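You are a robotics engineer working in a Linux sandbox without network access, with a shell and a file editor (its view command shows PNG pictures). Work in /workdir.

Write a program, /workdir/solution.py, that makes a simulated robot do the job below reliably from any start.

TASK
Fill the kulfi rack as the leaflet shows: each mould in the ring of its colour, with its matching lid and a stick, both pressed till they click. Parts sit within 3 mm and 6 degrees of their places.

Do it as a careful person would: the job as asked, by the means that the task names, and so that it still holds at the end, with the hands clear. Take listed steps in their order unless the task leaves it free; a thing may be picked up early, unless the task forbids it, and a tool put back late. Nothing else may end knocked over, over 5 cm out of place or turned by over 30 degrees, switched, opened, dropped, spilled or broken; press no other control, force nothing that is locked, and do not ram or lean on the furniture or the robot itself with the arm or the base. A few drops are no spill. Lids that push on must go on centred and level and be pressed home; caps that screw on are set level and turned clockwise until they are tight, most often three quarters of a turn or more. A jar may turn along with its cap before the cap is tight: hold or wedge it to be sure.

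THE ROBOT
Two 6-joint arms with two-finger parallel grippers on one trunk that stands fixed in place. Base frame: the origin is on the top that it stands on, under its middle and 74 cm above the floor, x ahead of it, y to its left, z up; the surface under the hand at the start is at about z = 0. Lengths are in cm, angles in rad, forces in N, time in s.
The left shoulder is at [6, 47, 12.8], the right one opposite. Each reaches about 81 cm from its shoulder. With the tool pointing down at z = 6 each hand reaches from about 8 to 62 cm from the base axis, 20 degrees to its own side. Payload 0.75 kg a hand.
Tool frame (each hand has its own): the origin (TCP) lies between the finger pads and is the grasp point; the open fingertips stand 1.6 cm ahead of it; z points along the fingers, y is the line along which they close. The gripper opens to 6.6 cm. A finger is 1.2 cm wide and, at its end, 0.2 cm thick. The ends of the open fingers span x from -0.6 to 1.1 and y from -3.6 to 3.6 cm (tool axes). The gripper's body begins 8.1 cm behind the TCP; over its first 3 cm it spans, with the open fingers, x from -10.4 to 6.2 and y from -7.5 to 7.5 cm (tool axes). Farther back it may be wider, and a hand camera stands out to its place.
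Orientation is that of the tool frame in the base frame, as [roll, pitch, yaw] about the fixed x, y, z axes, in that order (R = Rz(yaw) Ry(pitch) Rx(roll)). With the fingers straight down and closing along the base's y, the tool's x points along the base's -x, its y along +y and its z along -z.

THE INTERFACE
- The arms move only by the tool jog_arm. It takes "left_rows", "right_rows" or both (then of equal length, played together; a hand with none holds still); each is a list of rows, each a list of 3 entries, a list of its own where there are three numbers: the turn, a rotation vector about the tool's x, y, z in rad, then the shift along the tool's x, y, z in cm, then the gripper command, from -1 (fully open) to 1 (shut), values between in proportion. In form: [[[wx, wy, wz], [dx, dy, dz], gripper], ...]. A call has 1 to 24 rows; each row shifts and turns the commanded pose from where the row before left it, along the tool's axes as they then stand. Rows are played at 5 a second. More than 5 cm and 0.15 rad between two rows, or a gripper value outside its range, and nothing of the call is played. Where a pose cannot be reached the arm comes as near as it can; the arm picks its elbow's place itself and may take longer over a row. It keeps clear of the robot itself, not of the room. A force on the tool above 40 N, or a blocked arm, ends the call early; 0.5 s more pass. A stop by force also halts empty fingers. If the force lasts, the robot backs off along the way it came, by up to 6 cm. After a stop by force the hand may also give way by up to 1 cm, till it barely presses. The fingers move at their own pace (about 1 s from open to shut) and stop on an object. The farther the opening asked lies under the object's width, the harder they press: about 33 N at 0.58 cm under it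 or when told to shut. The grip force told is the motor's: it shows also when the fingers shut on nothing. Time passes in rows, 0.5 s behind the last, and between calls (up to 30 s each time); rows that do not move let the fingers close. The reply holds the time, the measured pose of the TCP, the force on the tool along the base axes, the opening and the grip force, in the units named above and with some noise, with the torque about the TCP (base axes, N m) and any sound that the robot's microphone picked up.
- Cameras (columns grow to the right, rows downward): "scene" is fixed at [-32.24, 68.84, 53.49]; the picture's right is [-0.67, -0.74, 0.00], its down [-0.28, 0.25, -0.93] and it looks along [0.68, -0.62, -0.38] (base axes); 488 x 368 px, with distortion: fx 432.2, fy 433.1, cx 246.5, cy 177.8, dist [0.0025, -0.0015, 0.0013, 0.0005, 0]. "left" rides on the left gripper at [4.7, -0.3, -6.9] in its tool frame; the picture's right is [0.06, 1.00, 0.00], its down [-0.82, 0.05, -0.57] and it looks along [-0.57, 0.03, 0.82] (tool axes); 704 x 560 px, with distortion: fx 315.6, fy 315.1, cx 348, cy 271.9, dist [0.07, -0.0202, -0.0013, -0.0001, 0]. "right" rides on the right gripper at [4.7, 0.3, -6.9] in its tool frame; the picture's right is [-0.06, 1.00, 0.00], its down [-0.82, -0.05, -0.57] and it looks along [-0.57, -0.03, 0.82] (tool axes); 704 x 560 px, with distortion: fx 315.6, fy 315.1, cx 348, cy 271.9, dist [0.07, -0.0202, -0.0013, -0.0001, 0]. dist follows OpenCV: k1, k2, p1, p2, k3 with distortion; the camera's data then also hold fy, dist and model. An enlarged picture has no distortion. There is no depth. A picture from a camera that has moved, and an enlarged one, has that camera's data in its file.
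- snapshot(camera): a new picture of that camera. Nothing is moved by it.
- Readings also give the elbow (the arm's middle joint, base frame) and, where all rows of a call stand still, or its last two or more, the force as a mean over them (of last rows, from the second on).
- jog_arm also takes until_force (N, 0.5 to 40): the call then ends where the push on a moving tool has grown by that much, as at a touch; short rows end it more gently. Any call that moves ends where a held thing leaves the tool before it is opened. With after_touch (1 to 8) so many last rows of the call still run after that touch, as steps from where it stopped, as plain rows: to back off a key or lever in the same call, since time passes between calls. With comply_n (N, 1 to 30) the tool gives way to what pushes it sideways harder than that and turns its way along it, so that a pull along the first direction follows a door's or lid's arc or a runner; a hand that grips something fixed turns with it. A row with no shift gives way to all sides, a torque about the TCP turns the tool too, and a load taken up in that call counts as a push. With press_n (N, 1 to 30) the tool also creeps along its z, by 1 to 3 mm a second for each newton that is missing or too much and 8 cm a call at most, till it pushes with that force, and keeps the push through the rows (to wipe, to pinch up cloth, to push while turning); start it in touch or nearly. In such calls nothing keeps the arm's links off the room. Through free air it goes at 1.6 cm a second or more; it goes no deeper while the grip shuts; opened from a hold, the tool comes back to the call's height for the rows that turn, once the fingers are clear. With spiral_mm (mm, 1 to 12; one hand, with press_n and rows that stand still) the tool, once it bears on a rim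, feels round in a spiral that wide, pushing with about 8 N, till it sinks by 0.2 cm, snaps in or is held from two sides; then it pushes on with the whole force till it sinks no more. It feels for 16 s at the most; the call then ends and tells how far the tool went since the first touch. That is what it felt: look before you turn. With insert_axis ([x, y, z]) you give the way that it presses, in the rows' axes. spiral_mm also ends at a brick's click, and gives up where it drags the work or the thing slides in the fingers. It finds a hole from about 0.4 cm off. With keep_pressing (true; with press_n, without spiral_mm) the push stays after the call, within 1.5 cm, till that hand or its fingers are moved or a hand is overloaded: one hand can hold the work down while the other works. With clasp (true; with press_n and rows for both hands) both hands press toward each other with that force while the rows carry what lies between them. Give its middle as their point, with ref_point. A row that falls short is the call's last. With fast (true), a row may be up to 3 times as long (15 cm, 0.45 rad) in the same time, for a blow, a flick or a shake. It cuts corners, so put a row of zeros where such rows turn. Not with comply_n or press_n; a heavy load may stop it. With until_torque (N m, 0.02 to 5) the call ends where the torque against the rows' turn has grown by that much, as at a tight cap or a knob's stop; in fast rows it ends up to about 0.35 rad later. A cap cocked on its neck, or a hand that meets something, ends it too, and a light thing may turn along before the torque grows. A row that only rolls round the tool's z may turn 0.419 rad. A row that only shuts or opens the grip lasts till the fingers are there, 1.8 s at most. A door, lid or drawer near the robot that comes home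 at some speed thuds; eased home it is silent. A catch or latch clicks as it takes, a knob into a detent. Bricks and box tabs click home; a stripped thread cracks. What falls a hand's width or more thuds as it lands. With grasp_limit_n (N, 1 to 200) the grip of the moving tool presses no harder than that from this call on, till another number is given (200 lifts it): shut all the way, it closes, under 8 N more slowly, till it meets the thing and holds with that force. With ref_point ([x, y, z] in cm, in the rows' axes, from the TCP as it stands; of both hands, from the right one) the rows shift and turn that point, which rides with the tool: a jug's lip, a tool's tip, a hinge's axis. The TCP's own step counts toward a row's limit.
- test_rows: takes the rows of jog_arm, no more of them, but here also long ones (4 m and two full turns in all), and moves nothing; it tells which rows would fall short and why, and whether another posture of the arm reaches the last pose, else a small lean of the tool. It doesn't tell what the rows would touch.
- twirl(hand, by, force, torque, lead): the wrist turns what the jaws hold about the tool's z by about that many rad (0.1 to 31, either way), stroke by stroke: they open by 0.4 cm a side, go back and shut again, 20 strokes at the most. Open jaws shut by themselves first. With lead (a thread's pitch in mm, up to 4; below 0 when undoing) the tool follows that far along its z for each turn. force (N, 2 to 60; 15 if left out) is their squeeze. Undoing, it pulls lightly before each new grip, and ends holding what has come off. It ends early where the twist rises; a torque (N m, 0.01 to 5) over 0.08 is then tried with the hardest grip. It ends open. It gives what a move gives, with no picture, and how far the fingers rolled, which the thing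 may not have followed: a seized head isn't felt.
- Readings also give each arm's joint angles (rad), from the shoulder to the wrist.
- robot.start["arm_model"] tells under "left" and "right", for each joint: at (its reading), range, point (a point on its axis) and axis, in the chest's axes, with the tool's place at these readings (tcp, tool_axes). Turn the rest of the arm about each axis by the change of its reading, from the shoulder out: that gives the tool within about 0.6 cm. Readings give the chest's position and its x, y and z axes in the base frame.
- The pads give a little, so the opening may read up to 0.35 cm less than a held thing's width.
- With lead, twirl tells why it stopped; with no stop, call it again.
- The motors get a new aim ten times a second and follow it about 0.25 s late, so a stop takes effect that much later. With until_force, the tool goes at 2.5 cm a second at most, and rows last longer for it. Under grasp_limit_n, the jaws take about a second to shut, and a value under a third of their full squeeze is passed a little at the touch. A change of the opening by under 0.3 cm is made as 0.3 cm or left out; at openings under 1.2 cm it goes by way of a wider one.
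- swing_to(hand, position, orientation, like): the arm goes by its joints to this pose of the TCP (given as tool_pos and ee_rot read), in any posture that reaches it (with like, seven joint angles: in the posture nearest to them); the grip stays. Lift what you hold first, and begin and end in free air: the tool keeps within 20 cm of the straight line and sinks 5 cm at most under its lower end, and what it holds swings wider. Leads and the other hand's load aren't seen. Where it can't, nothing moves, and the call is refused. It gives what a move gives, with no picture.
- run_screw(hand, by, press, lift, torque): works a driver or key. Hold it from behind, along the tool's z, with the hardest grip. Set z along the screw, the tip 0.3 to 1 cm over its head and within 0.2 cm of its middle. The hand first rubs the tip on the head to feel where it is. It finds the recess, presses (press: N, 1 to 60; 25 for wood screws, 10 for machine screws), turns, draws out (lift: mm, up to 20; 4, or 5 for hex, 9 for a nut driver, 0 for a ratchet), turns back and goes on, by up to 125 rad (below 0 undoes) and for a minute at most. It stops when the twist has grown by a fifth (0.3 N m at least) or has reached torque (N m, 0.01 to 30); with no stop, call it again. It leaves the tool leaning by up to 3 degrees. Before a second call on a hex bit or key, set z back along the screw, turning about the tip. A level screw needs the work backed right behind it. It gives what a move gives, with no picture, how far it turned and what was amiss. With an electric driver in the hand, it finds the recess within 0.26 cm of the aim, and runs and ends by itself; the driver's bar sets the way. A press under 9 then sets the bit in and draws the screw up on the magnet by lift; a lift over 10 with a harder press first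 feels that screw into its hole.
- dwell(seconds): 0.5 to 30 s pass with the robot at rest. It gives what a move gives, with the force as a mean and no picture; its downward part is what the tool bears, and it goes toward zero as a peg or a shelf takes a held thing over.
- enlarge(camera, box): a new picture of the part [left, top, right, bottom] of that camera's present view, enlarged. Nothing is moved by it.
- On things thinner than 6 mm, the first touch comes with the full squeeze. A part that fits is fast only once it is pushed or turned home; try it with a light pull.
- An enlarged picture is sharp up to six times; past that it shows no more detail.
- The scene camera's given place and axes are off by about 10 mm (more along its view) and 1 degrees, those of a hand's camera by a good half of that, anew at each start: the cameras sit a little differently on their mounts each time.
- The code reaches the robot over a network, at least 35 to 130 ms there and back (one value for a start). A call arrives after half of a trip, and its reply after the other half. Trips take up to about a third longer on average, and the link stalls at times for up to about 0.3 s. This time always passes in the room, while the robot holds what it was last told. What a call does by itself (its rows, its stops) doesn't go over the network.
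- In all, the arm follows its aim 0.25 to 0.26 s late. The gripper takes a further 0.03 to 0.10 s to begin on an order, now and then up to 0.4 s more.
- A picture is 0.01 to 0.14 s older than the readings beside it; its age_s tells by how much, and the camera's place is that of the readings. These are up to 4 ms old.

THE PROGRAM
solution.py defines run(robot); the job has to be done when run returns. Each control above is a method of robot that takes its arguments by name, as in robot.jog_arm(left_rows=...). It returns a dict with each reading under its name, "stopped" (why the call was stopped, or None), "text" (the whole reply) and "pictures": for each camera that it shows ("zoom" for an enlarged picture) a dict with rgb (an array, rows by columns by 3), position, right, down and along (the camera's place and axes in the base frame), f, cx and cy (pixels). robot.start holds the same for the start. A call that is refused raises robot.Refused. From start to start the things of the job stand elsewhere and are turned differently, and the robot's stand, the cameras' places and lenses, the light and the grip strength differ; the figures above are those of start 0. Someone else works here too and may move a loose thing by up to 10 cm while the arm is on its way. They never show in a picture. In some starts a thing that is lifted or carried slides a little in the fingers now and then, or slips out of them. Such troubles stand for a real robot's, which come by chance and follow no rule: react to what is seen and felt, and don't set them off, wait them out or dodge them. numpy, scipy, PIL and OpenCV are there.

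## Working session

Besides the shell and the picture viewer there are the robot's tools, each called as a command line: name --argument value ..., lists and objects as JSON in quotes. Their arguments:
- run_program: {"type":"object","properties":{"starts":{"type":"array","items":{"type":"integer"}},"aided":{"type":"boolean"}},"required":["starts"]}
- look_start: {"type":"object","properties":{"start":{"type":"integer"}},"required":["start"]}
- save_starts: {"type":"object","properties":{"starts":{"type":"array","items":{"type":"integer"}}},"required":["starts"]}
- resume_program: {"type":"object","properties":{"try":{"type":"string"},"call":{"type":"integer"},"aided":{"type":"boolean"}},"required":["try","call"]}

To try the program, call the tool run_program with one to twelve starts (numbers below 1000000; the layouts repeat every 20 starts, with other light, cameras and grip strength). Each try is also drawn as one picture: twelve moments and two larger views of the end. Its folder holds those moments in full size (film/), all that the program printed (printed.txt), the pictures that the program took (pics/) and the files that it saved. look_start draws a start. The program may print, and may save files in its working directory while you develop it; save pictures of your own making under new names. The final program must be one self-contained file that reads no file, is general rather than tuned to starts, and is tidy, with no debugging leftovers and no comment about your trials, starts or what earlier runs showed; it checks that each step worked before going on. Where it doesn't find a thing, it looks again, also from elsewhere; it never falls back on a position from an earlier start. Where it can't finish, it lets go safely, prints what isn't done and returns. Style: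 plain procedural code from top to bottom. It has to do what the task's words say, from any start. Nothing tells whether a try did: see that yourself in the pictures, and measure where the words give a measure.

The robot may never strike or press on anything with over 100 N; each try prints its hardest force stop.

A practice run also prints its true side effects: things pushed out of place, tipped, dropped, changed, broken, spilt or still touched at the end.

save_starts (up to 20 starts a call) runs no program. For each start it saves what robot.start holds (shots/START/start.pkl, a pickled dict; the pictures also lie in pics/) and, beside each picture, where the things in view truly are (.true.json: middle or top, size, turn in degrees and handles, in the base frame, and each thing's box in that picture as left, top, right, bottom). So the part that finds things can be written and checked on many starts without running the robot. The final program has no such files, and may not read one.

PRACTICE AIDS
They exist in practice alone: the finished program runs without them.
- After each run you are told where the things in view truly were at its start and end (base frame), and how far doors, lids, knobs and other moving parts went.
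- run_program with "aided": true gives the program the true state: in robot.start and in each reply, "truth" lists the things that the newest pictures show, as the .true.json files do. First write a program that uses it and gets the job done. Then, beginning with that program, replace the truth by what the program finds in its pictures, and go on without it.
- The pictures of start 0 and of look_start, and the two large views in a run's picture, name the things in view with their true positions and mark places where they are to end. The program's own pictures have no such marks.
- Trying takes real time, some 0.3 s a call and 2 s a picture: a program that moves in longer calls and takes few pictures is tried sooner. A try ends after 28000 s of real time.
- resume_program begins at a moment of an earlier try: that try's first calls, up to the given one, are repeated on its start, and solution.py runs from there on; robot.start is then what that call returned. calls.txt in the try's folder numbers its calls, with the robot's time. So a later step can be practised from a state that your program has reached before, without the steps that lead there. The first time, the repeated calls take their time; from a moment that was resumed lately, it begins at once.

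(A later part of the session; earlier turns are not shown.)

```bash
cd /workdir; ls; wc -l src/*; cat src/a_head.py src/b_arm.py
```

```text
pics
runs
shots
solution.py
src
start0
tmp
  111 src/a_head.py
  171 src/b_arm.py
  360 src/c_see.py
   91 src/c_spot.py
  157 src/d_plan.py
  122 src/e_survey.py
  376 src/f_steps.py
   57 src/z_dev.py
 1445 total
"""Fill the kulfi rack: moulds into their rings, then lids, then sticks.

Lengths are in cm and angles in rad. A pose is a pair (position, rotation matrix) in the base frame.
"""
import cv2
import numpy as np
from scipy.spatial.transform import Rotation

UP = np.array([0.0, 0.0, 1.0])
EYE = np.eye(3)

# Hue and its tolerance, in degrees.
HUES = {"pink": (335, 22), "yellow": (46, 10), "green": (120, 35), "orange": (20, 10), "blue": (215, 16)}

# The rack: ring centres on its top plate, and the leaflet's two groups of moulds.
RINGS = {"pink": (-7.6, 3.3), "yellow": (0.0, 3.3), "green": (7.6, 3.3), "orange": (-3.8, -3.3), "blue": (3.8, -3.3)}
MOULD_STEPS = (("green", "yellow", "pink"), ("blue", "orange"))
RACK_TOP, RING_OUTER, RING_INNER = 5.6, 2.89, 2.09
SEAT, BLOCK_TOP, TRAY_FLOOR, SAFE_HEIGHT = 10.55, 5.0, 0.5, 20.0

# What looks like a part farther ahead than this is a drawing on the leaflet.
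FARTHEST = 55.0

# Convex sections of the parts as (height, radius), from a mould's rim, a lid's lower edge, a stick's flange.
MOULD = ((-9.7, 1.35), (-1.25, 2.25), (-0.1, 2.25), (0.0, 2.165))
BORE, FILLING, LID_DEPTH = 2.047, -0.59, 0.85
LID = ((0.0, 2.6), (1.13, 2.6), (1.27, 2.53), (1.62, 0.8))
COLLAR = (0.49, 0.8)
FLANGE = ((0.0, 0.85), (0.25, 0.85), (0.55, 0.6))
HANDLE = ((0.55, 0.6), (3.87, 0.65), (4.3, 0.5))
SHAFT = ((-4.5, 0.14), (-4.07, 0.3), (0.0, 0.3))
BODIES = {"mould": (MOULD,), "lid": (LID,), "stick": (SHAFT, FLANGE)}

# For each kind of part: its level in the rack; its height where it waits, when carried and when at home; its radius and its top;
# where it is gripped, along the fingers and up the part; its width there and how far the fingers open for it;
# the heights over that grip by which the open hand comes down, with a look between any two;
# the places (back, up) over its seat that it is brought to after each look; the heights by which it is then lowered;
# and the height below which it must have come to be let go.
PARTS = {
    "mould": {"level": 1, "rest": 10.1, "carry": 23.3, "seat": SEAT, "radius": 2.25, "top": 0.0,
              "pad": 0.6, "grip": -0.6, "width": 4.5, "open": 6.6, "approach": (4.0, 1.5, 0.0, 0.0),
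              "stations": ((0, 12.5), (0, 6.8), (0, 3.0), (0, 1.0)), "descent": (0.4, 0.0, -0.2), "sunk": 0.7},
    "lid": {"level": 2, "rest": 0.4, "carry": 14.5, "seat": SEAT - LID_DEPTH, "radius": 2.6, "top": 1.9,
            "pad": 1.2, "grip": 0.85, "width": 5.2, "open": 6.6, "approach": (8.5, 4.0, 2.0, 2.0, 0.0, 0.0),
            "stations": ((3, 4.0), (0, 2.8), (0, 1.8)), "descent": (1.3, 0.9, 0.5, 0.1, -0.2), "sunk": 0.45},
    "stick": {"level": 3, "rest": 5.0, "carry": 21.0, "seat": SEAT - LID_DEPTH + LID[-1][0], "radius": 0.85, "top": 4.5,
              "pad": 0.9, "grip": 1.8, "width": 1.2, "open": 3.6, "approach": (4.0, 1.5, 0.0, 0.0),
              "stations": ((3, 6.2), (0, 6.2), (0, 5.4)), "descent": (4.8, 4.3, 3.7, 2.8, 1.8, 0.9, 0.4), "sunk": 1.5},
}

# The middle of the fingertips in the tool's axes, and each joint's stiffness in N cm per rad.
FINGERTIP = np.array([0.37, 0.0, 1.63])
STIFFNESS = np.array([60, 240, 250, 12, 70, 10]) * 100.0
JOINTS = [0, 1, 3, 4, 5, 6]
HAND_LENGTH, WRIST_REACH = 20.0, 58.5
# With more lean than this, the hand's camera loses sight of what lies under the fingers.
MOST_LEAN = np.radians(39)


def turn(vector):
    return Rotation.from_rotvec(vector).as_matrix()


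def turn_vector(rot):
    return Rotation.from_matrix(rot).as_rotvec()


def unit(vector):
    return vector / np.linalg.norm(vector, axis=-1, keepdims=True)


def levelling(axis):
    """The least rotation that brings an axis upright."""
    cross = np.cross(axis, UP)
    return turn(cross / max(np.linalg.norm(cross), 1e-9) * np.arctan2(np.linalg.norm(cross), axis[2]))


def lean_of(rot):
    return np.arccos(np.clip(rot[2, 2], -1, 1))


def attitude(heading, lean):
    """The tool pointing down, leaning forward along a heading, its closing line level."""
    return turn(UP * heading) @ turn([0, -lean, 0]) @ np.diag([-1.0, 1.0, -1.0])


def along(heading):
    return np.array([np.cos(heading), np.sin(heading), 0.0])


def at_height(place, height):
    return np.array([place[0], place[1], height], float)


def raised(pose, height):
    return pose[0] + UP * height, pose[1]


def held_pose(tool, hold):
    """A held thing's pose, from the tool's pose and the thing's pose in the tool's axes."""
    return tool[0] + tool[1] @ hold[0], tool[1] @ hold[1]


def hold_of(tool, thing):
    return tool[1].T @ (thing[0] - tool[0]), tool[1].T @ thing[1]


def circle(height, radius, count=48):
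    angle = np.arange(count) * 2 * np.pi / count
    return np.c_[radius * np.cos(angle), radius * np.sin(angle), np.full(count, height)]


# ---------------------------------------------------------------- arms

def make_arm(robot, side):
    """All that is known of one arm: its chain, its last aim and the corrections found by looking."""
    start = robot.start
    model, chest = start["arm_model"][side], np.array(start["chest position"])
    arm = {"robot": robot, "side": side, "zero": np.array(model["at"])[JOINTS],
           "points": np.array(model["point"])[JOINTS] + chest, "axes": unit(np.array(model["axis"])[JOINTS]),
           "range": np.array(model["range"])[JOINTS],
           "home": (np.array(model["tcp"]) + chest, turn(turn_vector(np.array(model["tool_axes"]).T))),
           "skew": EYE, "offset": np.zeros(3), "play": np.zeros(6), "opening": 6.6, "clicks": 0,
           "parked": False, "aim_known": False, "load": None}
    take_readings(arm, start)
    arm["aim"] = arm["read"]
    arm["mount_given"] = arm["mount"] = hold_of(arm["read"], camera_pose(start["pictures"][side]))
    return arm


def take_readings(arm, reply):
    side = arm["side"]
    arm["read"] = (np.array(reply[side + "_tool_pos"]), Rotation.from_euler("xyz", reply[side + "_ee_rot"]).as_matrix())
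    arm["angles"] = list(reply[side + "_joint angles"])
    arm["joints"] = inverse(arm, *arm["read"], np.array(arm["angles"])[JOINTS])
    arm["width"] = reply[side + "_gripper_width"]
    arm["force"] = np.array(reply[side + "_force"])
    arm["clicks"] += "snap" in str(reply.get("heard"))


def fix_aim(arm):
    """Command outright the pose that the arm is thought to aim at, since all rows count from the commanded pose."""
    robot, (pos, rot) = arm["robot"], arm["aim"]
    try:
        take_readings(arm, robot.swing_to(hand=arm["side"], position=pos.tolist(), like=arm["angles"],
                                          orientation=Rotation.from_matrix(rot).as_euler("xyz").tolist()))
        arm["aim_known"] = True
    except robot.Refused:
        arm["aim_known"] = False


def forward(arm, joints):
    """The tool's pose and the Jacobian at these joint angles."""
    rot, shift, axes, points = EYE, np.zeros(3), [], []
    for axis, point, step in zip(arm["axes"], arm["points"], turn(arm["axes"] * (joints - arm["zero"])[:, None])):
        axes.append(rot @ axis)
        points.append(rot @ point + shift)
        shift, rot = shift + rot @ (point - step @ point), rot @ step
    pos = rot @ arm["home"][0] + shift
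    return pos, rot @ arm["home"][1], np.vstack([np.cross(axes, pos - np.array(points)).T, np.transpose(axes)])


def inverse(arm, pos, rot, joints):
    """The joint angles for a pose, found from nearby ones."""
    weight = np.array([1, 1, 1, 20, 20, 20.0])
    for _ in range(25):
        at, facing, jacobian = forward(arm, joints)
        error = np.r_[pos - at, turn_vector(rot @ facing.T)] * weight
        if np.abs(error).max() < 0.002:
            break
        jacobian = jacobian * weight[:, None]
        step = np.linalg.solve(jacobian.T @ jacobian + 0.2 * np.eye(6), jacobian.T @ error)
        joints = joints + step / max(1.0, np.abs(step).max() / 0.4)
    return joints


def bearing(arm, place):
    """The heading and the level distance from an arm's shoulder to a place."""
    way = place[:2] - arm["points"][1][:2]
    return np.arctan2(way[1], way[0]), np.linalg.norm(way)


def dead_band(arm):
    """Half the play that friction leaves each joint; the shoulder's grows with the reach."""
    return np.array([3.0, 0.28 * bearing(arm, arm["read"][0])[1] - 2, 8.0, 3.0, 4.5, 3.0]) * 1e-3


def tool_pose(arm):
    """Where the tool truly is, as far as the pictures have shown."""
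    return arm["read"][0] + arm["offset"], arm["skew"] @ arm["read"][1]


def joint_lag(arm):
    return inverse(arm, *arm["aim"], arm["joints"]) - arm["joints"]


def play_rows(arm, aims, pace=3.0):
    """Lead the commanded pose in straight lines through the given poses; tells whether the arm was stopped."""
    side, rows, (pos, rot) = arm["side"], [], arm["aim"]
    command = float(np.clip(1 - arm["opening"] / 3.3, -1, 1))
    for next_pos, next_rot in aims:
        spin, shift = turn_vector(rot.T @ next_rot), next_pos - pos
        count = int(max(1, np.ceil(np.linalg.norm(shift) / pace), np.ceil(np.linalg.norm(spin) / 0.12)))
        for _ in range(count):
            rows.append([(spin / count).tolist(), (rot.T @ shift / count).tolist(), command])
            rot = rot @ turn(spin / count)
        pos = next_pos
    lag = joint_lag(arm)
    for first in range(0, len(rows), 24):
        reply = arm["robot"].jog_arm(**{side + "_rows": rows[first:first + 24]})
        take_readings(arm, reply)
        if reply["stopped"]:
            pos, rot = arm["read"]
            break
        if any("out of reach" in key for key in reply):
            (pos, rot, _), arm["aim_known"] = forward(arm, arm["joints"] + lag), False
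            break
    arm["aim"], arm["parked"] = (pos, rot), False
    arm["play"] = np.clip(arm["play"] + joint_lag(arm) - lag, -dead_band(arm), dead_band(arm))
    return bool(reply["stopped"])


def sag(arm, place):
    return bearing(arm, place)[1] ** 2 / 2500


def travel(arm, *poses, pace=3.0):
    """Go through true poses in free air, allowing for the arm's sag but not for the last millimetres."""
    stopped = play_rows(arm, [(pos - arm["offset"] + UP * sag(arm, pos), arm["skew"].T @ rot) for pos, rot in poses], pace)
    if not arm["aim_known"]:
        fix_aim(arm)
    return stopped


def step_to(arm, pos, rot, pace=1.0):
    """A short move to a true pose, with each joint led across its dead band; tells whether the tool met something.

    The shoulder sticks and jumps, so it is not turned back for a trifle: the other joints keep the tool over its place.
    """
    band, (at, facing) = dead_band(arm), arm["read"]
    pos, rot = pos - arm["offset"], arm["skew"].T @ rot
    change = inverse(arm, pos, rot, arm["joints"]) - arm["joints"]
    if change[1] * arm["play"][1] < 0 and abs(change[1]) < 0.5 * band[1]:
        jacobian = forward(arm, arm["joints"])[2] * np.array([1, 1, 0.3, 8, 8, 8])[:, None]
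        change = np.insert(np.linalg.lstsq(np.delete(jacobian, 1, 1), jacobian @ change, rcond=None)[0], 1, 0)
        pos, rot, _ = forward(arm, arm["joints"] + change)
    lead = forward(arm, arm["joints"] + change)[2] @ ((band * np.sign(change) - arm["play"]) * np.clip(np.abs(change) / 0.002 - 0.3, 0, 1))
    lag = np.clip(arm["aim"][0] - at, [-0.7, -0.7, -0.4], [0.7, 0.7, 2 * sag(arm, at) + 0.6])
    stopped = play_rows(arm, [(pos + lag + lead[:3], turn(lead[3:]) @ rot @ facing.T @ arm["aim"][1])], pace)
    return stopped or arm["force"][2] > 11


def settle(arm, pos, rot, within=0.08, tries=5):
    """Step to a true pose till the readings agree with it; the height may be off by more, the farther the arm reaches."""
    for _ in range(tries):
        touched = step_to(arm, pos, rot)
        at, facing = tool_pose(arm)
        level = abs(at[2] - pos[2]) < within + sag(arm, pos) / 5
        if touched or (level and np.linalg.norm((at - pos)[:2]) < within and np.linalg.norm(turn_vector(facing.T @ rot)) < 0.02):
            break


def set_fingers(arm, opening):
    arm["opening"] = opening
    play_rows(arm, [arm["aim"]] * 2)


def press_home(arm):
    """Push straight down, harder step by step, till a click is heard; then ease off. Tells whether it clicked.

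    Each joint is commanded as far beyond its place as its share of the push will bend it, so the tool does not skid.
    """
    (anchor, rot), lag, aside, clicks = arm["read"], joint_lag(arm), np.zeros(3), arm["clicks"]
    for push in (4, 4, *range(8, 57, 4)):
        joints = inverse(arm, np.array([*anchor[:2], arm["read"][0][2]]), rot, arm["joints"])
        aside += 0.8 * (anchor - arm["read"][0]) * [1, 1, 0]
        pos, facing, _ = forward(arm, joints + lag - forward(arm, joints)[2][2] * push / STIFFNESS)
        stopped = play_rows(arm, [(pos + aside, facing)])
        if stopped or arm["clicks"] > clicks or arm["force"][2] > 34 or anchor[2] - arm["read"][0][2] > 2.0:
            break
    play_rows(arm, [forward(arm, joints + lag)[:2]])
    return arm["clicks"] > clicks
```

```bash
cd /workdir; cat src/c_see.py src/c_spot.py
```

```text
# ---------------------------------------------------------------- pictures

def camera_pose(picture):
    axes = np.array([picture["right"], picture["down"], picture["along"]], float).T
    return np.array(picture["position"], float), turn(turn_vector(axes))


def make_view(arm, picture):
    """A hand camera's picture without distortion, with the pose that was read for it."""
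    lens = np.array([[picture["f"], 0, picture["cx"]], [0, picture.get("fy", picture["f"]), picture["cy"]], [0, 0, 1]])
    rgb = picture["rgb"].astype(np.float32) / 255
    border = np.zeros(rgb.shape[:2], np.uint8)
    if picture.get("dist") is not None:
        maps = cv2.initUndistortRectifyMap(lens, np.array(picture["dist"], float), None, lens, rgb.shape[1::-1], cv2.CV_32FC1)
        rgb = np.clip(cv2.remap(rgb, *maps, cv2.INTER_CUBIC, borderMode=cv2.BORDER_REPLICATE), 0, 1)
        border = cv2.dilate(cv2.remap(border, *maps, cv2.INTER_NEAREST, borderValue=1), np.ones((7, 7)))
    pos, rot = camera_pose(picture)
    rot = rot @ arm["mount_given"][1].T
    smooth = cv2.GaussianBlur(rgb, (0, 0), 0.8)
    view = {"lens": lens, "light": rgb ** 2.2, "rgb": smooth, "hsv": cv2.cvtColor(smooth, cv2.COLOR_RGB2HSV),
            "read": (pos - rot @ arm["mount_given"][0], rot), "width": arm["width"], "border": border, "maps": {}}
    return locate_view(arm, view)


def locate_view(arm, view):
    """A view with the true poses of tool and camera, by the arm's present corrections, and with the fingers disregarded."""
    pos, rot = view["read"][0] + arm["offset"], arm["skew"] @ view["read"][1]
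    view = {**view, "tool": (pos, rot), "camera": (pos + rot @ arm["mount"][0], rot @ arm["mount"][1]), "hidden": view["border"]}
    return without(view, *[finger_points(view["width"], side) @ rot.T + pos for side in (-1, 1)])


def look(arm):
    return make_view(arm, arm["robot"].snapshot(camera=arm["side"])["pictures"][arm["side"]])


def likeness(view, colour):
    """How much each pixel looks like a colour, a white stick or a dark finger."""
    if colour not in view["maps"]:
        hue, saturation, value = view["hsv"].transpose(2, 0, 1)
        if colour == "dark":
            like = np.clip(1.2 - 1.6 * value, 0, 1)
        elif colour == "white":
            like = np.clip(1 - 1.6 * saturation, 0, 1) * np.clip(value / 0.3 - 0.5, 0, 1)
        elif colour in ("any", "shade"):
            like = np.full_like(value, 0.5)
        else:
            middle, tolerance = HUES[colour]
            off = np.abs((hue - middle + 180) % 360 - 180)
            like = np.clip((tolerance - off) / 8 + 0.5, 0, 1) * saturation * np.clip(value / 0.12 - 0.5, 0, 1)
        view["maps"][colour] = like.astype(np.float32)
    return view["maps"][colour]


def project(view, points):
    local = (points - view["camera"][0]) @ view["camera"][1]
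    return local[..., :2] / np.maximum(local[..., 2:], 0.5) * view["lens"].diagonal()[:2] + view["lens"][:2, 2]


def sample(image, pixels):
    return cv2.remap(image, pixels.astype(np.float32), None, cv2.INTER_LINEAR)


def in_picture(view, pixels, margin=6):
    return ((pixels > margin) & (pixels < np.array(view["hsv"].shape[1::-1]) - margin)).all(-1)


def without(view, *bodies):
    """A copy of a view in which all that lies behind these convex bodies, each given by points, is disregarded."""
    hidden = view["hidden"].copy()
    for points in bodies:
        corners = cv2.convexHull(np.clip(project(view, points), -4000, 4000).round().astype(np.int32))
        cv2.fillConvexPoly(hidden, corners, 1)
        cv2.polylines(hidden, [corners], True, 1, 9)
    return {**view, "hidden": hidden}


def finger_points(opening, side):
    """Points on the edges of one finger, in the tool's axes."""
    return np.array([(x + slope * back, side * (opening / 2 + depth * (0.2 + 0.457 * back)), FINGERTIP[2] - back)
                     for x, slope in ((0.874, 0.194), (-0.13, -0.338)) for depth in (0, 1) for back in np.arange(0, 8.5)])


def visible(view, pixels):
    return in_picture(view, pixels) & (sample(view["hidden"], pixels.reshape(len(pixels), -1, 2)) == 0).reshape(pixels.shape[:-1])


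def body_points(pose, section, count=64):
    return np.vstack([circle(*level, count) for level in section]) @ pose[1].T + pose[0]


def rim_contour(view, points, colour, outward=1):
    """A closed curve as (points, normals in the picture, colour); the normals lead out of the colour."""
    pixels = project(view, points)
    along = np.roll(pixels, -1, 0) - np.roll(pixels, 1, 0)
    normals = unit(along[:, ::-1] * [1, -1] + 1e-9)
    return points, normals * outward * np.sign(((pixels - pixels.mean(0)) * normals).sum()), colour


def hull_contour(view, pose, section, colour, count=96):
    """The outline of a convex turned body."""
    points = body_points(pose, section)
    pixels = project(view, points)
    order = cv2.convexHull(pixels.astype(np.float32), returnPoints=False)[:, 0]
    order = np.r_[order, order[0]]
    length = np.r_[0, np.cumsum(np.linalg.norm(np.diff(pixels[order], axis=0), axis=1))]
    spots = np.linspace(0, length[-1], count, endpoint=False)
    return rim_contour(view, np.transpose([np.interp(spots, length, column) for column in points[order].T]), colour)


def trimmed(view, contour, other, inside):
    """The part of a contour that the picture shows inside, or outside, another one."""
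    polygon = project(view, other[0]).astype(np.float32)
    depth = np.array([cv2.pointPolygonTest(polygon, (float(u), float(v)), True) for u, v in project(view, contour[0])])
    keep = depth > 0 if inside else depth < -2
    return contour[0][keep], contour[1][keep], contour[2]


def finger_contours(view, pose, colour):
    contours = []
    for side in (-1, 1):
        mirror = np.array([1, side, 1])
        front, back = (np.array([x, view["width"] / 2, FINGERTIP[2]]) for x in (0.874, -0.13))
        for start, way, first, last, outward in ((front, back - front, 0.2, 0.8, 1), (back, [-0.338, 0.088, -1], 0.2, 2.5, 1),
                                                 (front + [0, 0.18, 0], [0.194, 0.457, -1], 0.15, 1.5, -1)):
            points = (start + np.linspace(first, last, 12)[:, None] * way) * mirror @ pose[1].T + pose[0]
            along = np.gradient(project(view, points), axis=0)
            contours.append((points, unit(along[:, ::-1] * [-1, 1]) * outward * side, colour))
    return contours


def ring_contours(view, pose, colour):
    return [rim_contour(view, circle(0, radius) @ pose[1].T + pose[0], colour, outward) for radius, outward in ((RING_OUTER, 1), (RING_INNER, -1))]


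def mould_contours(view, pose, colour):
    lip, filling = (rim_contour(view, circle(height, BORE) @ pose[1].T + pose[0], colour, -1) for height in (0, FILLING))
    return [hull_contour(view, pose, MOULD, colour), trimmed(view, lip, filling, True), trimmed(view, filling, lip, True)]


def above_rack(contour, rim):
    """The part of a seated mould's contour that stands out of the rack."""
    keep = (contour[0] - rim[0]) @ rim[1][:, 2] > RACK_TOP - SEAT + 0.3
    return contour[0][keep], contour[1][keep], contour[2]


def seated_contours(view, pose, colour):
    outline, *inner = mould_contours(view, pose, colour)
    return [above_rack(outline, pose), *inner]


def lid_contours(view, pose, colour):
    collar = [rim_contour(view, circle(LID[-1][0], radius, 24) @ pose[1].T + pose[0], "shade") for radius in COLLAR]
    return [hull_contour(view, pose, LID, colour), *collar]


def capping_contours(view, pose, colour):
    """A lid on its mould."""
    lid, *collar = lid_contours(view, pose, colour)
    return [trimmed(view, lid, hull_contour(view, (pose[0] + pose[1][:, 2] * LID_DEPTH, pose[1]), MOULD, colour), False), *collar]


def covered_contours(view, pose, colour):
    """A seated mould with its lid on, and the ring that it stands in; the pose is the lid's."""
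    rim = (pose[0] + pose[1][:, 2] * LID_DEPTH, pose[1])
    lid, mould = hull_contour(view, pose, LID, colour), hull_contour(view, rim, MOULD, colour)
    ring = rim_contour(view, circle(RACK_TOP - SEAT, RING_OUTER) @ rim[1].T + rim[0], colour)
    ring = trimmed(view, trimmed(view, ring, mould, False), lid, False)
    return [above_rack(trimmed(view, mould, lid, False), rim), ring, *capping_contours(view, pose, colour)]


def rack_contours(view, pose, levels):
    """The rack's rings and what stands in them, as far as nearer moulds leave them in sight."""
    centres = {colour: pose[0] + pose[1] @ [*spot, 0] for colour, spot in RINGS.items()}
    contours, nearer, (camera, facing), rot = [], [], view["camera"], pose[1]
    for colour in sorted(centres, key=lambda colour: np.linalg.norm(centres[colour] - camera)):
        rim, lid = ((centres[colour] + rot[:, 2] * (PARTS[kind]["seat"] - RACK_TOP), rot) for kind in ("mould", "lid"))
        if (rim[0] - camera) @ facing[:, 2] < 2.5:
            continue
        own = ring_contours(view, (centres[colour], rot), colour)
        hulls = [hull_contour(view, *body, colour) for body in ((rim, MOULD), (lid, LID))[:levels[colour]]]
        if len(hulls) == 1:
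            own = seated_contours(view, rim, colour) + [trimmed(view, own[0], hulls[0], False)]
        elif len(hulls) == 2:
            own = covered_contours(view, lid, colour)
        for hull in nearer:
            own = [trimmed(view, contour, hull, False) for contour in own]
        contours, nearer = contours + own, nearer + hulls
    return contours


def stick_contours(view, pose, colour):
    flange, handle = hull_contour(view, pose, FLANGE, colour, 40), hull_contour(view, pose, HANDLE, colour, 64)
    return [trimmed(view, flange, handle, False), trimmed(view, handle, flange, False)]


def whole_stick_contours(view, pose, colour):
    """A stick with its shaft. The flange tells where it sits and the tip how it leans, so these have many points."""
    flange, handle, shaft = (hull_contour(view, pose, section, colour, count) for section, count in ((FLANGE, 150), (HANDLE, 64), (SHAFT, 560)))
    keep = (shaft[1] @ unit(project(view, pose[0] - pose[1][:, 2]) - project(view, pose[0])) > 0.4) | (np.arange(560) % 16 == 0)
    return [trimmed(view, trimmed(view, flange, handle, False), shaft, False), trimmed(view, handle, flange, False),
            trimmed(view, (shaft[0][keep], shaft[1][keep], colour), flange, False)]


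STANDING = {"mould": mould_contours, "lid": lid_contours, "stick": stick_contours}
HELD = {**STANDING, "stick": whole_stick_contours}


def find_edges(view, colour, pixels, normals, reach, contrast_weight):
    """How far along each normal the colour ends, to a fraction of a pixel, and where such an edge was found.

    With a contrast weight, a mere change of shade on the colour counts as an edge too.
    """
    offsets = np.arange(-reach - 5, reach + 5.1, 0.5)
    lines = pixels[:, None] + offsets[None, :, None] * normals[:, None]
    like, light = sample(likeness(view, colour), lines), sample(view["light"], lines)
    kernel = np.array([[1, 1, 1, 1, 0.5, 0, -0.5, -1, -1, -1, -1]]) / 4.5
    shading = np.linalg.norm(cv2.filter2D(light ** 0.45, -1, kernel), axis=2)
    on_colour = np.clip(cv2.filter2D(like, -1, np.maximum(kernel, 0)) / 0.15 - 1, 0, 1)
    contrast_weight = 8.0 if colour == "shade" else contrast_weight
    drop = np.maximum(cv2.filter2D(like, -1, kernel), 0) + contrast_weight * on_colour * np.maximum(shading - 0.02, 0)
    index = (drop * (np.abs(offsets) <= reach) * (1 - 0.3 * np.abs(offsets) / reach)).argmax(1)
    rows = np.arange(len(pixels))
    found = (drop[rows, index] > 0.13) & (np.abs(offsets[index]) < reach) & in_picture(view, lines[rows, index])
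    shift = np.zeros(len(pixels))
    for _ in range(2):
        index = np.clip(index + np.round(2 * shift).astype(int), 7, len(offsets) - 8)
        strip = light[rows[:, None], index[:, None] + np.arange(-7, 8)]
        beyond = strip[:, -3:].mean(1, keepdims=True)
        contrast = strip[:, :3].mean(1, keepdims=True) - beyond
        share = ((strip[:, 2:-2] - beyond) * contrast).sum(2) / ((contrast ** 2).sum(2) + 1e-9)
        shift = (np.clip(share, -0.1, 1.1).sum(1) - 5.5) / 2
    return offsets[index] + shift, found


def fit(view, contours_of, pose, colour, spread, reaches=(12, 6, 3, 2.5), contrast_weight=2.0, pivot=0.0):
    """Move a pose till its contours lie on the picture's edges.

    spread tells how far the point at the pivot's height may be off, along the pose's own axes and about them.
    Returns the pose and the share of the contour points that lie on an edge; points out of sight count little.
    """
    (pos, rot), state, axes = pose, np.zeros(6), np.kron(np.eye(2), pose[1].T)
    axes[:2] += pivot * np.array([axes[4], -axes[3]])
    prior = axes.T @ (axes / np.square(spread)[:, None])
    for reach in reaches:
        points, normals, edges, in_sight, total = [np.zeros((0, 3))], [np.zeros((0, 2))], [np.zeros((0, 2))], 0, 0
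        for curve, across, name in contours_of(view, (pos, rot), colour):
            if len(curve) and (name != "shade" or reach < 5):
                pixels = project(view, curve)
                distance, found = find_edges(view, name, pixels, across, reach, contrast_weight * min(1, 4 / reach))
                shown = visible(view, pixels)
                in_sight, total = in_sight + np.count_nonzero(shown), total + len(shown)
                found &= shown
                points.append(curve[found])
                normals.append(across[found])
                edges.append((pixels + distance[:, None] * across)[found])
        points, normals, edges = (np.vstack(points) - pos) @ rot, np.vstack(normals), np.vstack(edges)
        for scale in np.geomspace(reach / 2, max(0.4, reach / 8), 5):
            levers = points @ rot.T
            miss = ((edges - project(view, pos + levers)) * normals).sum(1)
            slope = np.stack([((project(view, pos + levers + 0.01 * axis) - project(view, pos + levers)) * normals).sum(1)
                              for axis in EYE], 1) * 100
            slope = np.hstack([slope, np.cross(levers, slope)])
            weighted = slope.T / (1 + (miss / scale) ** 2) ** 2
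            state += np.linalg.solve(weighted @ slope + prior, weighted @ miss - prior @ state)
            pos, rot = pose[0] + state[:3], turn(state[3:]) @ pose[1]
    return (pos, rot), np.count_nonzero(np.abs(miss) < 1.0) / (in_sight + np.clip(0.2 * (total - in_sight), 1, 40))


def polish(view, contours_of, found, colour, spread):
    """Try to better a fit, given as (pose, support), from poses that look much alike in this picture."""
    right = view["camera"][1][:, 0]
    for _ in range(2):
        (pos, rot), support = found
        ray = unit(pos - view["camera"][0])
        for shift, tilt in [(sign * shift, sign * tilt) for sign in (1, -1)
                            for shift, tilt in ((0.4 * ray, 0), (0.3 * rot[:, 2], 0), (0 * ray, 0.07))]:
            if found[1] < 0.85:
                trial = fit(view, contours_of, (pos + shift, turn(right * tilt) @ rot), colour, spread, (8, 5, 3, 2.5))
                found = max(found, trial, key=lambda item: item[1])
        if found[1] < support + 0.03:
            break
    return found


def shift_scores(view, contours, shifts):
    """How well contours lie on the edges of their colours, for each of these shifts."""
    total, count = np.zeros(len(shifts)), 1
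    for points, normals, colour in contours:
        if len(points) and colour != "shade":
            pixels, normals = project(view, points[::2] + shifts[:, None]), normals[::2]
            gap = max(2.0, 0.14 * view["lens"][0, 0] / np.linalg.norm(points.mean(0) - view["camera"][0]))
            inside, outside = pixels - gap * normals, pixels + (gap + 1) * normals
            like = sample(likeness(view, colour), inside)
            contrast = np.minimum(np.linalg.norm(sample(view["rgb"], inside) - sample(view["rgb"], outside), axis=-1) / 0.15, 1)
            steps = like - sample(likeness(view, colour), outside) + (colour != "white") * np.minimum(like, 0.45) * contrast
            total, count = total + (steps * visible(view, pixels)).sum(1), count + len(normals)
    return total / count


def grid_round(centre, span, step):
    offsets = np.arange(-span, span + step / 2, step)
    x, y = np.meshgrid(offsets, offsets, indexing="ij")
    return centre + np.c_[x.ravel(), y.ravel(), np.zeros(x.size)]


def outline_map(view, contours_of, colour, near, span):
    """A square grid of places, 2 mm apart, round a spot, and how well an upright outline shows at each."""
    tiles, shifts = 2 * int(np.ceil(span / 3 - 0.5)) + 1, grid_round(np.zeros(3), 1.4, 0.2)
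    scores = [shift_scores(view, contours_of(view, (middle, EYE), colour), shifts) if in_picture(view, project(view, middle), -40)
              else np.zeros(len(shifts)) for middle in grid_round(near, 1.5 * (tiles - 1), 3.0)]
    scores = np.reshape(scores, (tiles, tiles, 15, 15)).transpose(0, 2, 1, 3).reshape(15 * tiles, -1)
    return grid_round(near, 1.5 * tiles - 0.1, 0.2), scores.astype(np.float32)


def search_parts(view, contours_of, colour, near, span, count=3):
    """Upright parts of one shape and colour round a place and at its height, as (pose, support), the best first."""
    places, scores = outline_map(view, contours_of, colour, near, span)
    scores, found = scores.ravel() * (np.abs(places - near).max(1) < span), []
    for _ in range(count):
        if scores.max() > 0.06:
            place = places[scores.argmax()]
            scores[np.linalg.norm(places - place, axis=1) < (2.0 if colour in HUES else 0.7)] = 0
            pose, support = fit(view, contours_of, (place, EYE), colour, [1, 1, 0.5, 0.04, 0.04, 1e-4], (8, 5, 3, 2.5), 2.0 * (colour != "white"))
            if support > 0.25 and abs(pose[0][2] - near[2]) < 1.5:
                found.append((pose, support))
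    return sorted(found, key=lambda item: -item[1])


def search_rack(view, levels, near, span):
    """The rack's pose round a place, however it is turned, from its rings and what stands in them; or None."""
    maps, best = {}, (0, None)
    for colour in RINGS:
        contours_of, height = ((ring_contours, RACK_TOP), (seated_contours, SEAT), (covered_contours, SEAT - LID_DEPTH))[min(levels[colour], 2)]
        places, scores = outline_map(view, contours_of, colour, np.array([near[0], near[1], height]), span + 8)
        maps[colour] = scores + cv2.dilate(scores, np.ones((7, 7)))
    for heading in np.radians(np.arange(0, 360, 3)):
        rot = turn(UP * heading)
        total = sum(np.roll(maps[colour], -np.round((rot @ [*spot, 0])[:2] / 0.2).astype(int), (0, 1)) for colour, spot in RINGS.items())
        if total.max() > best[0]:
            best = (total.max(), (np.array([*places[total.argmax(), :2], RACK_TOP]), rot))
    if best[1] is None:
        return None
    pose, support = fit(view, rack_contours, best[1], levels, [2, 2, 1.5, 0.1, 0.1, 0.1], (12, 10, 6, 3, 2.5), 1.0 * any(levels.values()))
    return pose if support > 0.3 and lean_of(pose[1]) < 0.2 and abs(pose[0][2] - RACK_TOP) < 3.5 else None


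def calibrate_mount(arm, view):
    """Find the camera's true place on the hand from the fingertips that it sees; tells whether they were seen."""
    view = {**view, "hidden": view["border"]}
    pos, rot = view["tool"]
    shifts = np.stack(np.meshgrid(*[np.arange(-1.92, 1.93, 0.16)] * 3), -1).reshape(-1, 1, 3)
    contours = finger_contours(view, (pos, rot), "dark")
    points, normals = (np.vstack([contour[part] for contour in contours]) for part in (0, 1))
    pixels, dark = project(view, points + shifts), cv2.GaussianBlur(likeness(view, "dark"), (0, 0), 2)
    shift = shifts[(sample(dark, pixels - 4 * normals) - sample(dark, pixels + 4 * normals)).mean(1).argmax(), 0]
    tool, support = fit(view, finger_contours, (pos + shift, rot), "dark", [1, 1, 1, 0.01, 0.01, 0.01], (8, 4, 2.5), 0.0)
    if support > 0.7:
        arm["mount"] = hold_of(tool, view["camera"])
    return support > 0.7

def ring_place(scene, colour, height=RACK_TOP):
    pos, rot = scene["rack"]
    return pos + rot @ [*RINGS[colour], height - RACK_TOP]


def better(found, trial):
    """Of two fits, each (pose, support), the first one unless the second is clearly better."""
    return trial if trial[1] > found[1] + 0.04 else found


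def spot_cocked(view, colour, place):
    """A lid that lies askew, as (pose, support)."""
    guesses = [(place + shift * (along(way) + 0.8 * UP), turn(0.26 * along(way + np.pi / 2))) for way in np.arange(8) * np.pi / 4 for shift in (0, 0.5)]
    return max((fit(view, lid_contours, guess, colour, [0.5, 0.5, 0.5, 0.1, 0.1, 1e-4], (10, 6, 3, 2.5)) for guess in guesses), key=lambda item: item[1])


def spot_part(view, contours_of, colour, place, span):
    """A standing part near where it was last seen, as (pose, support)."""
    spread = [0.5, 0.5, 0.5, 0.04, 0.04, 1e-4]
    found = [fit(view, contours_of, (place, EYE), colour, spread, (8, 5, 3, 2.5))]
    found += [item for height in (0, -0.6, 0.6) for item in search_parts(view, contours_of, colour, place + UP * height, span)]
    found = polish(view, contours_of, max(found, key=lambda item: item[1]), colour, spread)
    if found[1] < 0.7 and contours_of in (lid_contours, capping_contours):
        found = better(found, spot_cocked(view, colour, place))
    return found


def spot_held(view, contours_of, load):
    """Correct the hold by this picture, as the load may have slid or tipped between the pads.

    A stick is too thin to show its distance, so its axis is kept through the pads; and as it is hard to tell
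    from a pale ground, a poor picture of it does not overrule a better one.
    """
    (pos, rot), grip, thin = held_pose(view["tool"], load["hold"]), PARTS[load["kind"]]["grip"], load["kind"] == "stick"
    spread = [0.01, 0.2, 0.15, 0.03, 0.05, 1e-4] if thin else [0.5, 0.5, 0.5, 0.05, 0.05, 1e-4]
    found = (None, 0)
    for slide, tilt in [(slide, tilt) for slide in (0, -0.4, 0.4, -0.9, 0.9) for tilt in (0, 0.06, -0.06, 0.13, -0.13, 0.25, -0.25)]:
        if found[1] < (0.85 if thin else 0.6):
            tipped = rot @ turn([0, tilt, 0])
            guess = (pos + (grip + slide) * rot[:, 2] - grip * tipped[:, 2], tipped)
            found = better(found, fit(view, contours_of, guess, load["colour"], spread, (9, 5, 3, 2.5), 4.0 if thin else 2.0, grip))
    if found[1] > max(0.45, load["support"] - 0.06):
        load["hold"], load["support"] = hold_of(view["tool"], found[0]), found[1] * thin


def rack_in_sight(view, scene):
    """Whether enough of the rack ought to show in this picture to judge by."""
    points = np.vstack([contour[0] for contour in rack_contours(view, scene["rack"], scene["levels"])])
    return np.count_nonzero(visible(view, project(view, points))) > 60


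def spot_rack(view, scene, close):
    """Correct the rack's pose by this picture, only slightly if it is a close one; tells whether the rack was seen."""
    (pos, rot), levels = scene["rack"], scene["levels"]
    spread = [0.2, 0.2, 0.3, 0.01, 0.01, 0.01] if close else [0.7, 0.7, 0.7, 0.04, 0.04, 0.04]
    found = fit(view, rack_contours, (pos, rot), levels, spread, (12, 6, 3, 2.5), 1.0)
    for height in (0, -0.7, 0.7):
        if found[1] < 0.5:
            shifts = grid_round(UP * height, 1.2 if close else 2.6, 0.2)
            shift = shifts[shift_scores(view, rack_contours(view, (pos, rot), levels), shifts).argmax()]
            found = better(found, fit(view, rack_contours, (pos + shift, rot), levels, spread, (20, 12, 6, 3, 2.5), 1.0))
    note("rack", found[1])
    if found[1] > 0.28:
        scene["rack"] = found[0]
    return found[1] > 0.28


def spot_seat(view, scene, kind, colour):
    """The pose in which a part of this kind is at home in a ring, and how well what carries it there was seen (0 if not)."""
    rot = scene["rack"][1]
    if kind == "mould":
        return (ring_place(scene, colour, SEAT), rot), 0.0
    contours_of, below = (seated_contours, SEAT) if kind == "lid" else (covered_contours, SEAT - LID_DEPTH)
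    guess = (ring_place(scene, colour, below), rot)
    pose, support = fit(view, contours_of, guess, colour, [0.15, 0.15, 0.15, 0.01, 0.01, 1e-4], (10, 6, 3, 2.5))
    pos, rot = pose if support > 0.3 else guess
    note("seat", support)
    return (pos + rot[:, 2] * (PARTS[kind]["seat"] - below), rot), support * (support > 0.3)


def spot_placed(view, scene, kind, colour):
    """The pose of the part of this kind that is in a ring, or None if the picture shows none there.

    A mould's rim looks much like a lid, so a lid must fit the picture better than an open mould does.
    """
    (seat, _), open_mould = spot_seat(view, scene, kind, colour)
    contours_of = {"mould": seated_contours, "lid": capping_contours, "stick": stick_contours}[kind]
    pose, support = spot_part(view, contours_of, "any" if kind == "stick" else colour, seat, 0.7)
    note("placed", kind, colour, support, pose[0] - seat)
    return pose if support > (max(0.45, open_mould) if kind == "lid" else 0.58) and np.linalg.norm(pose[0] - seat) < 1.3 else None
```

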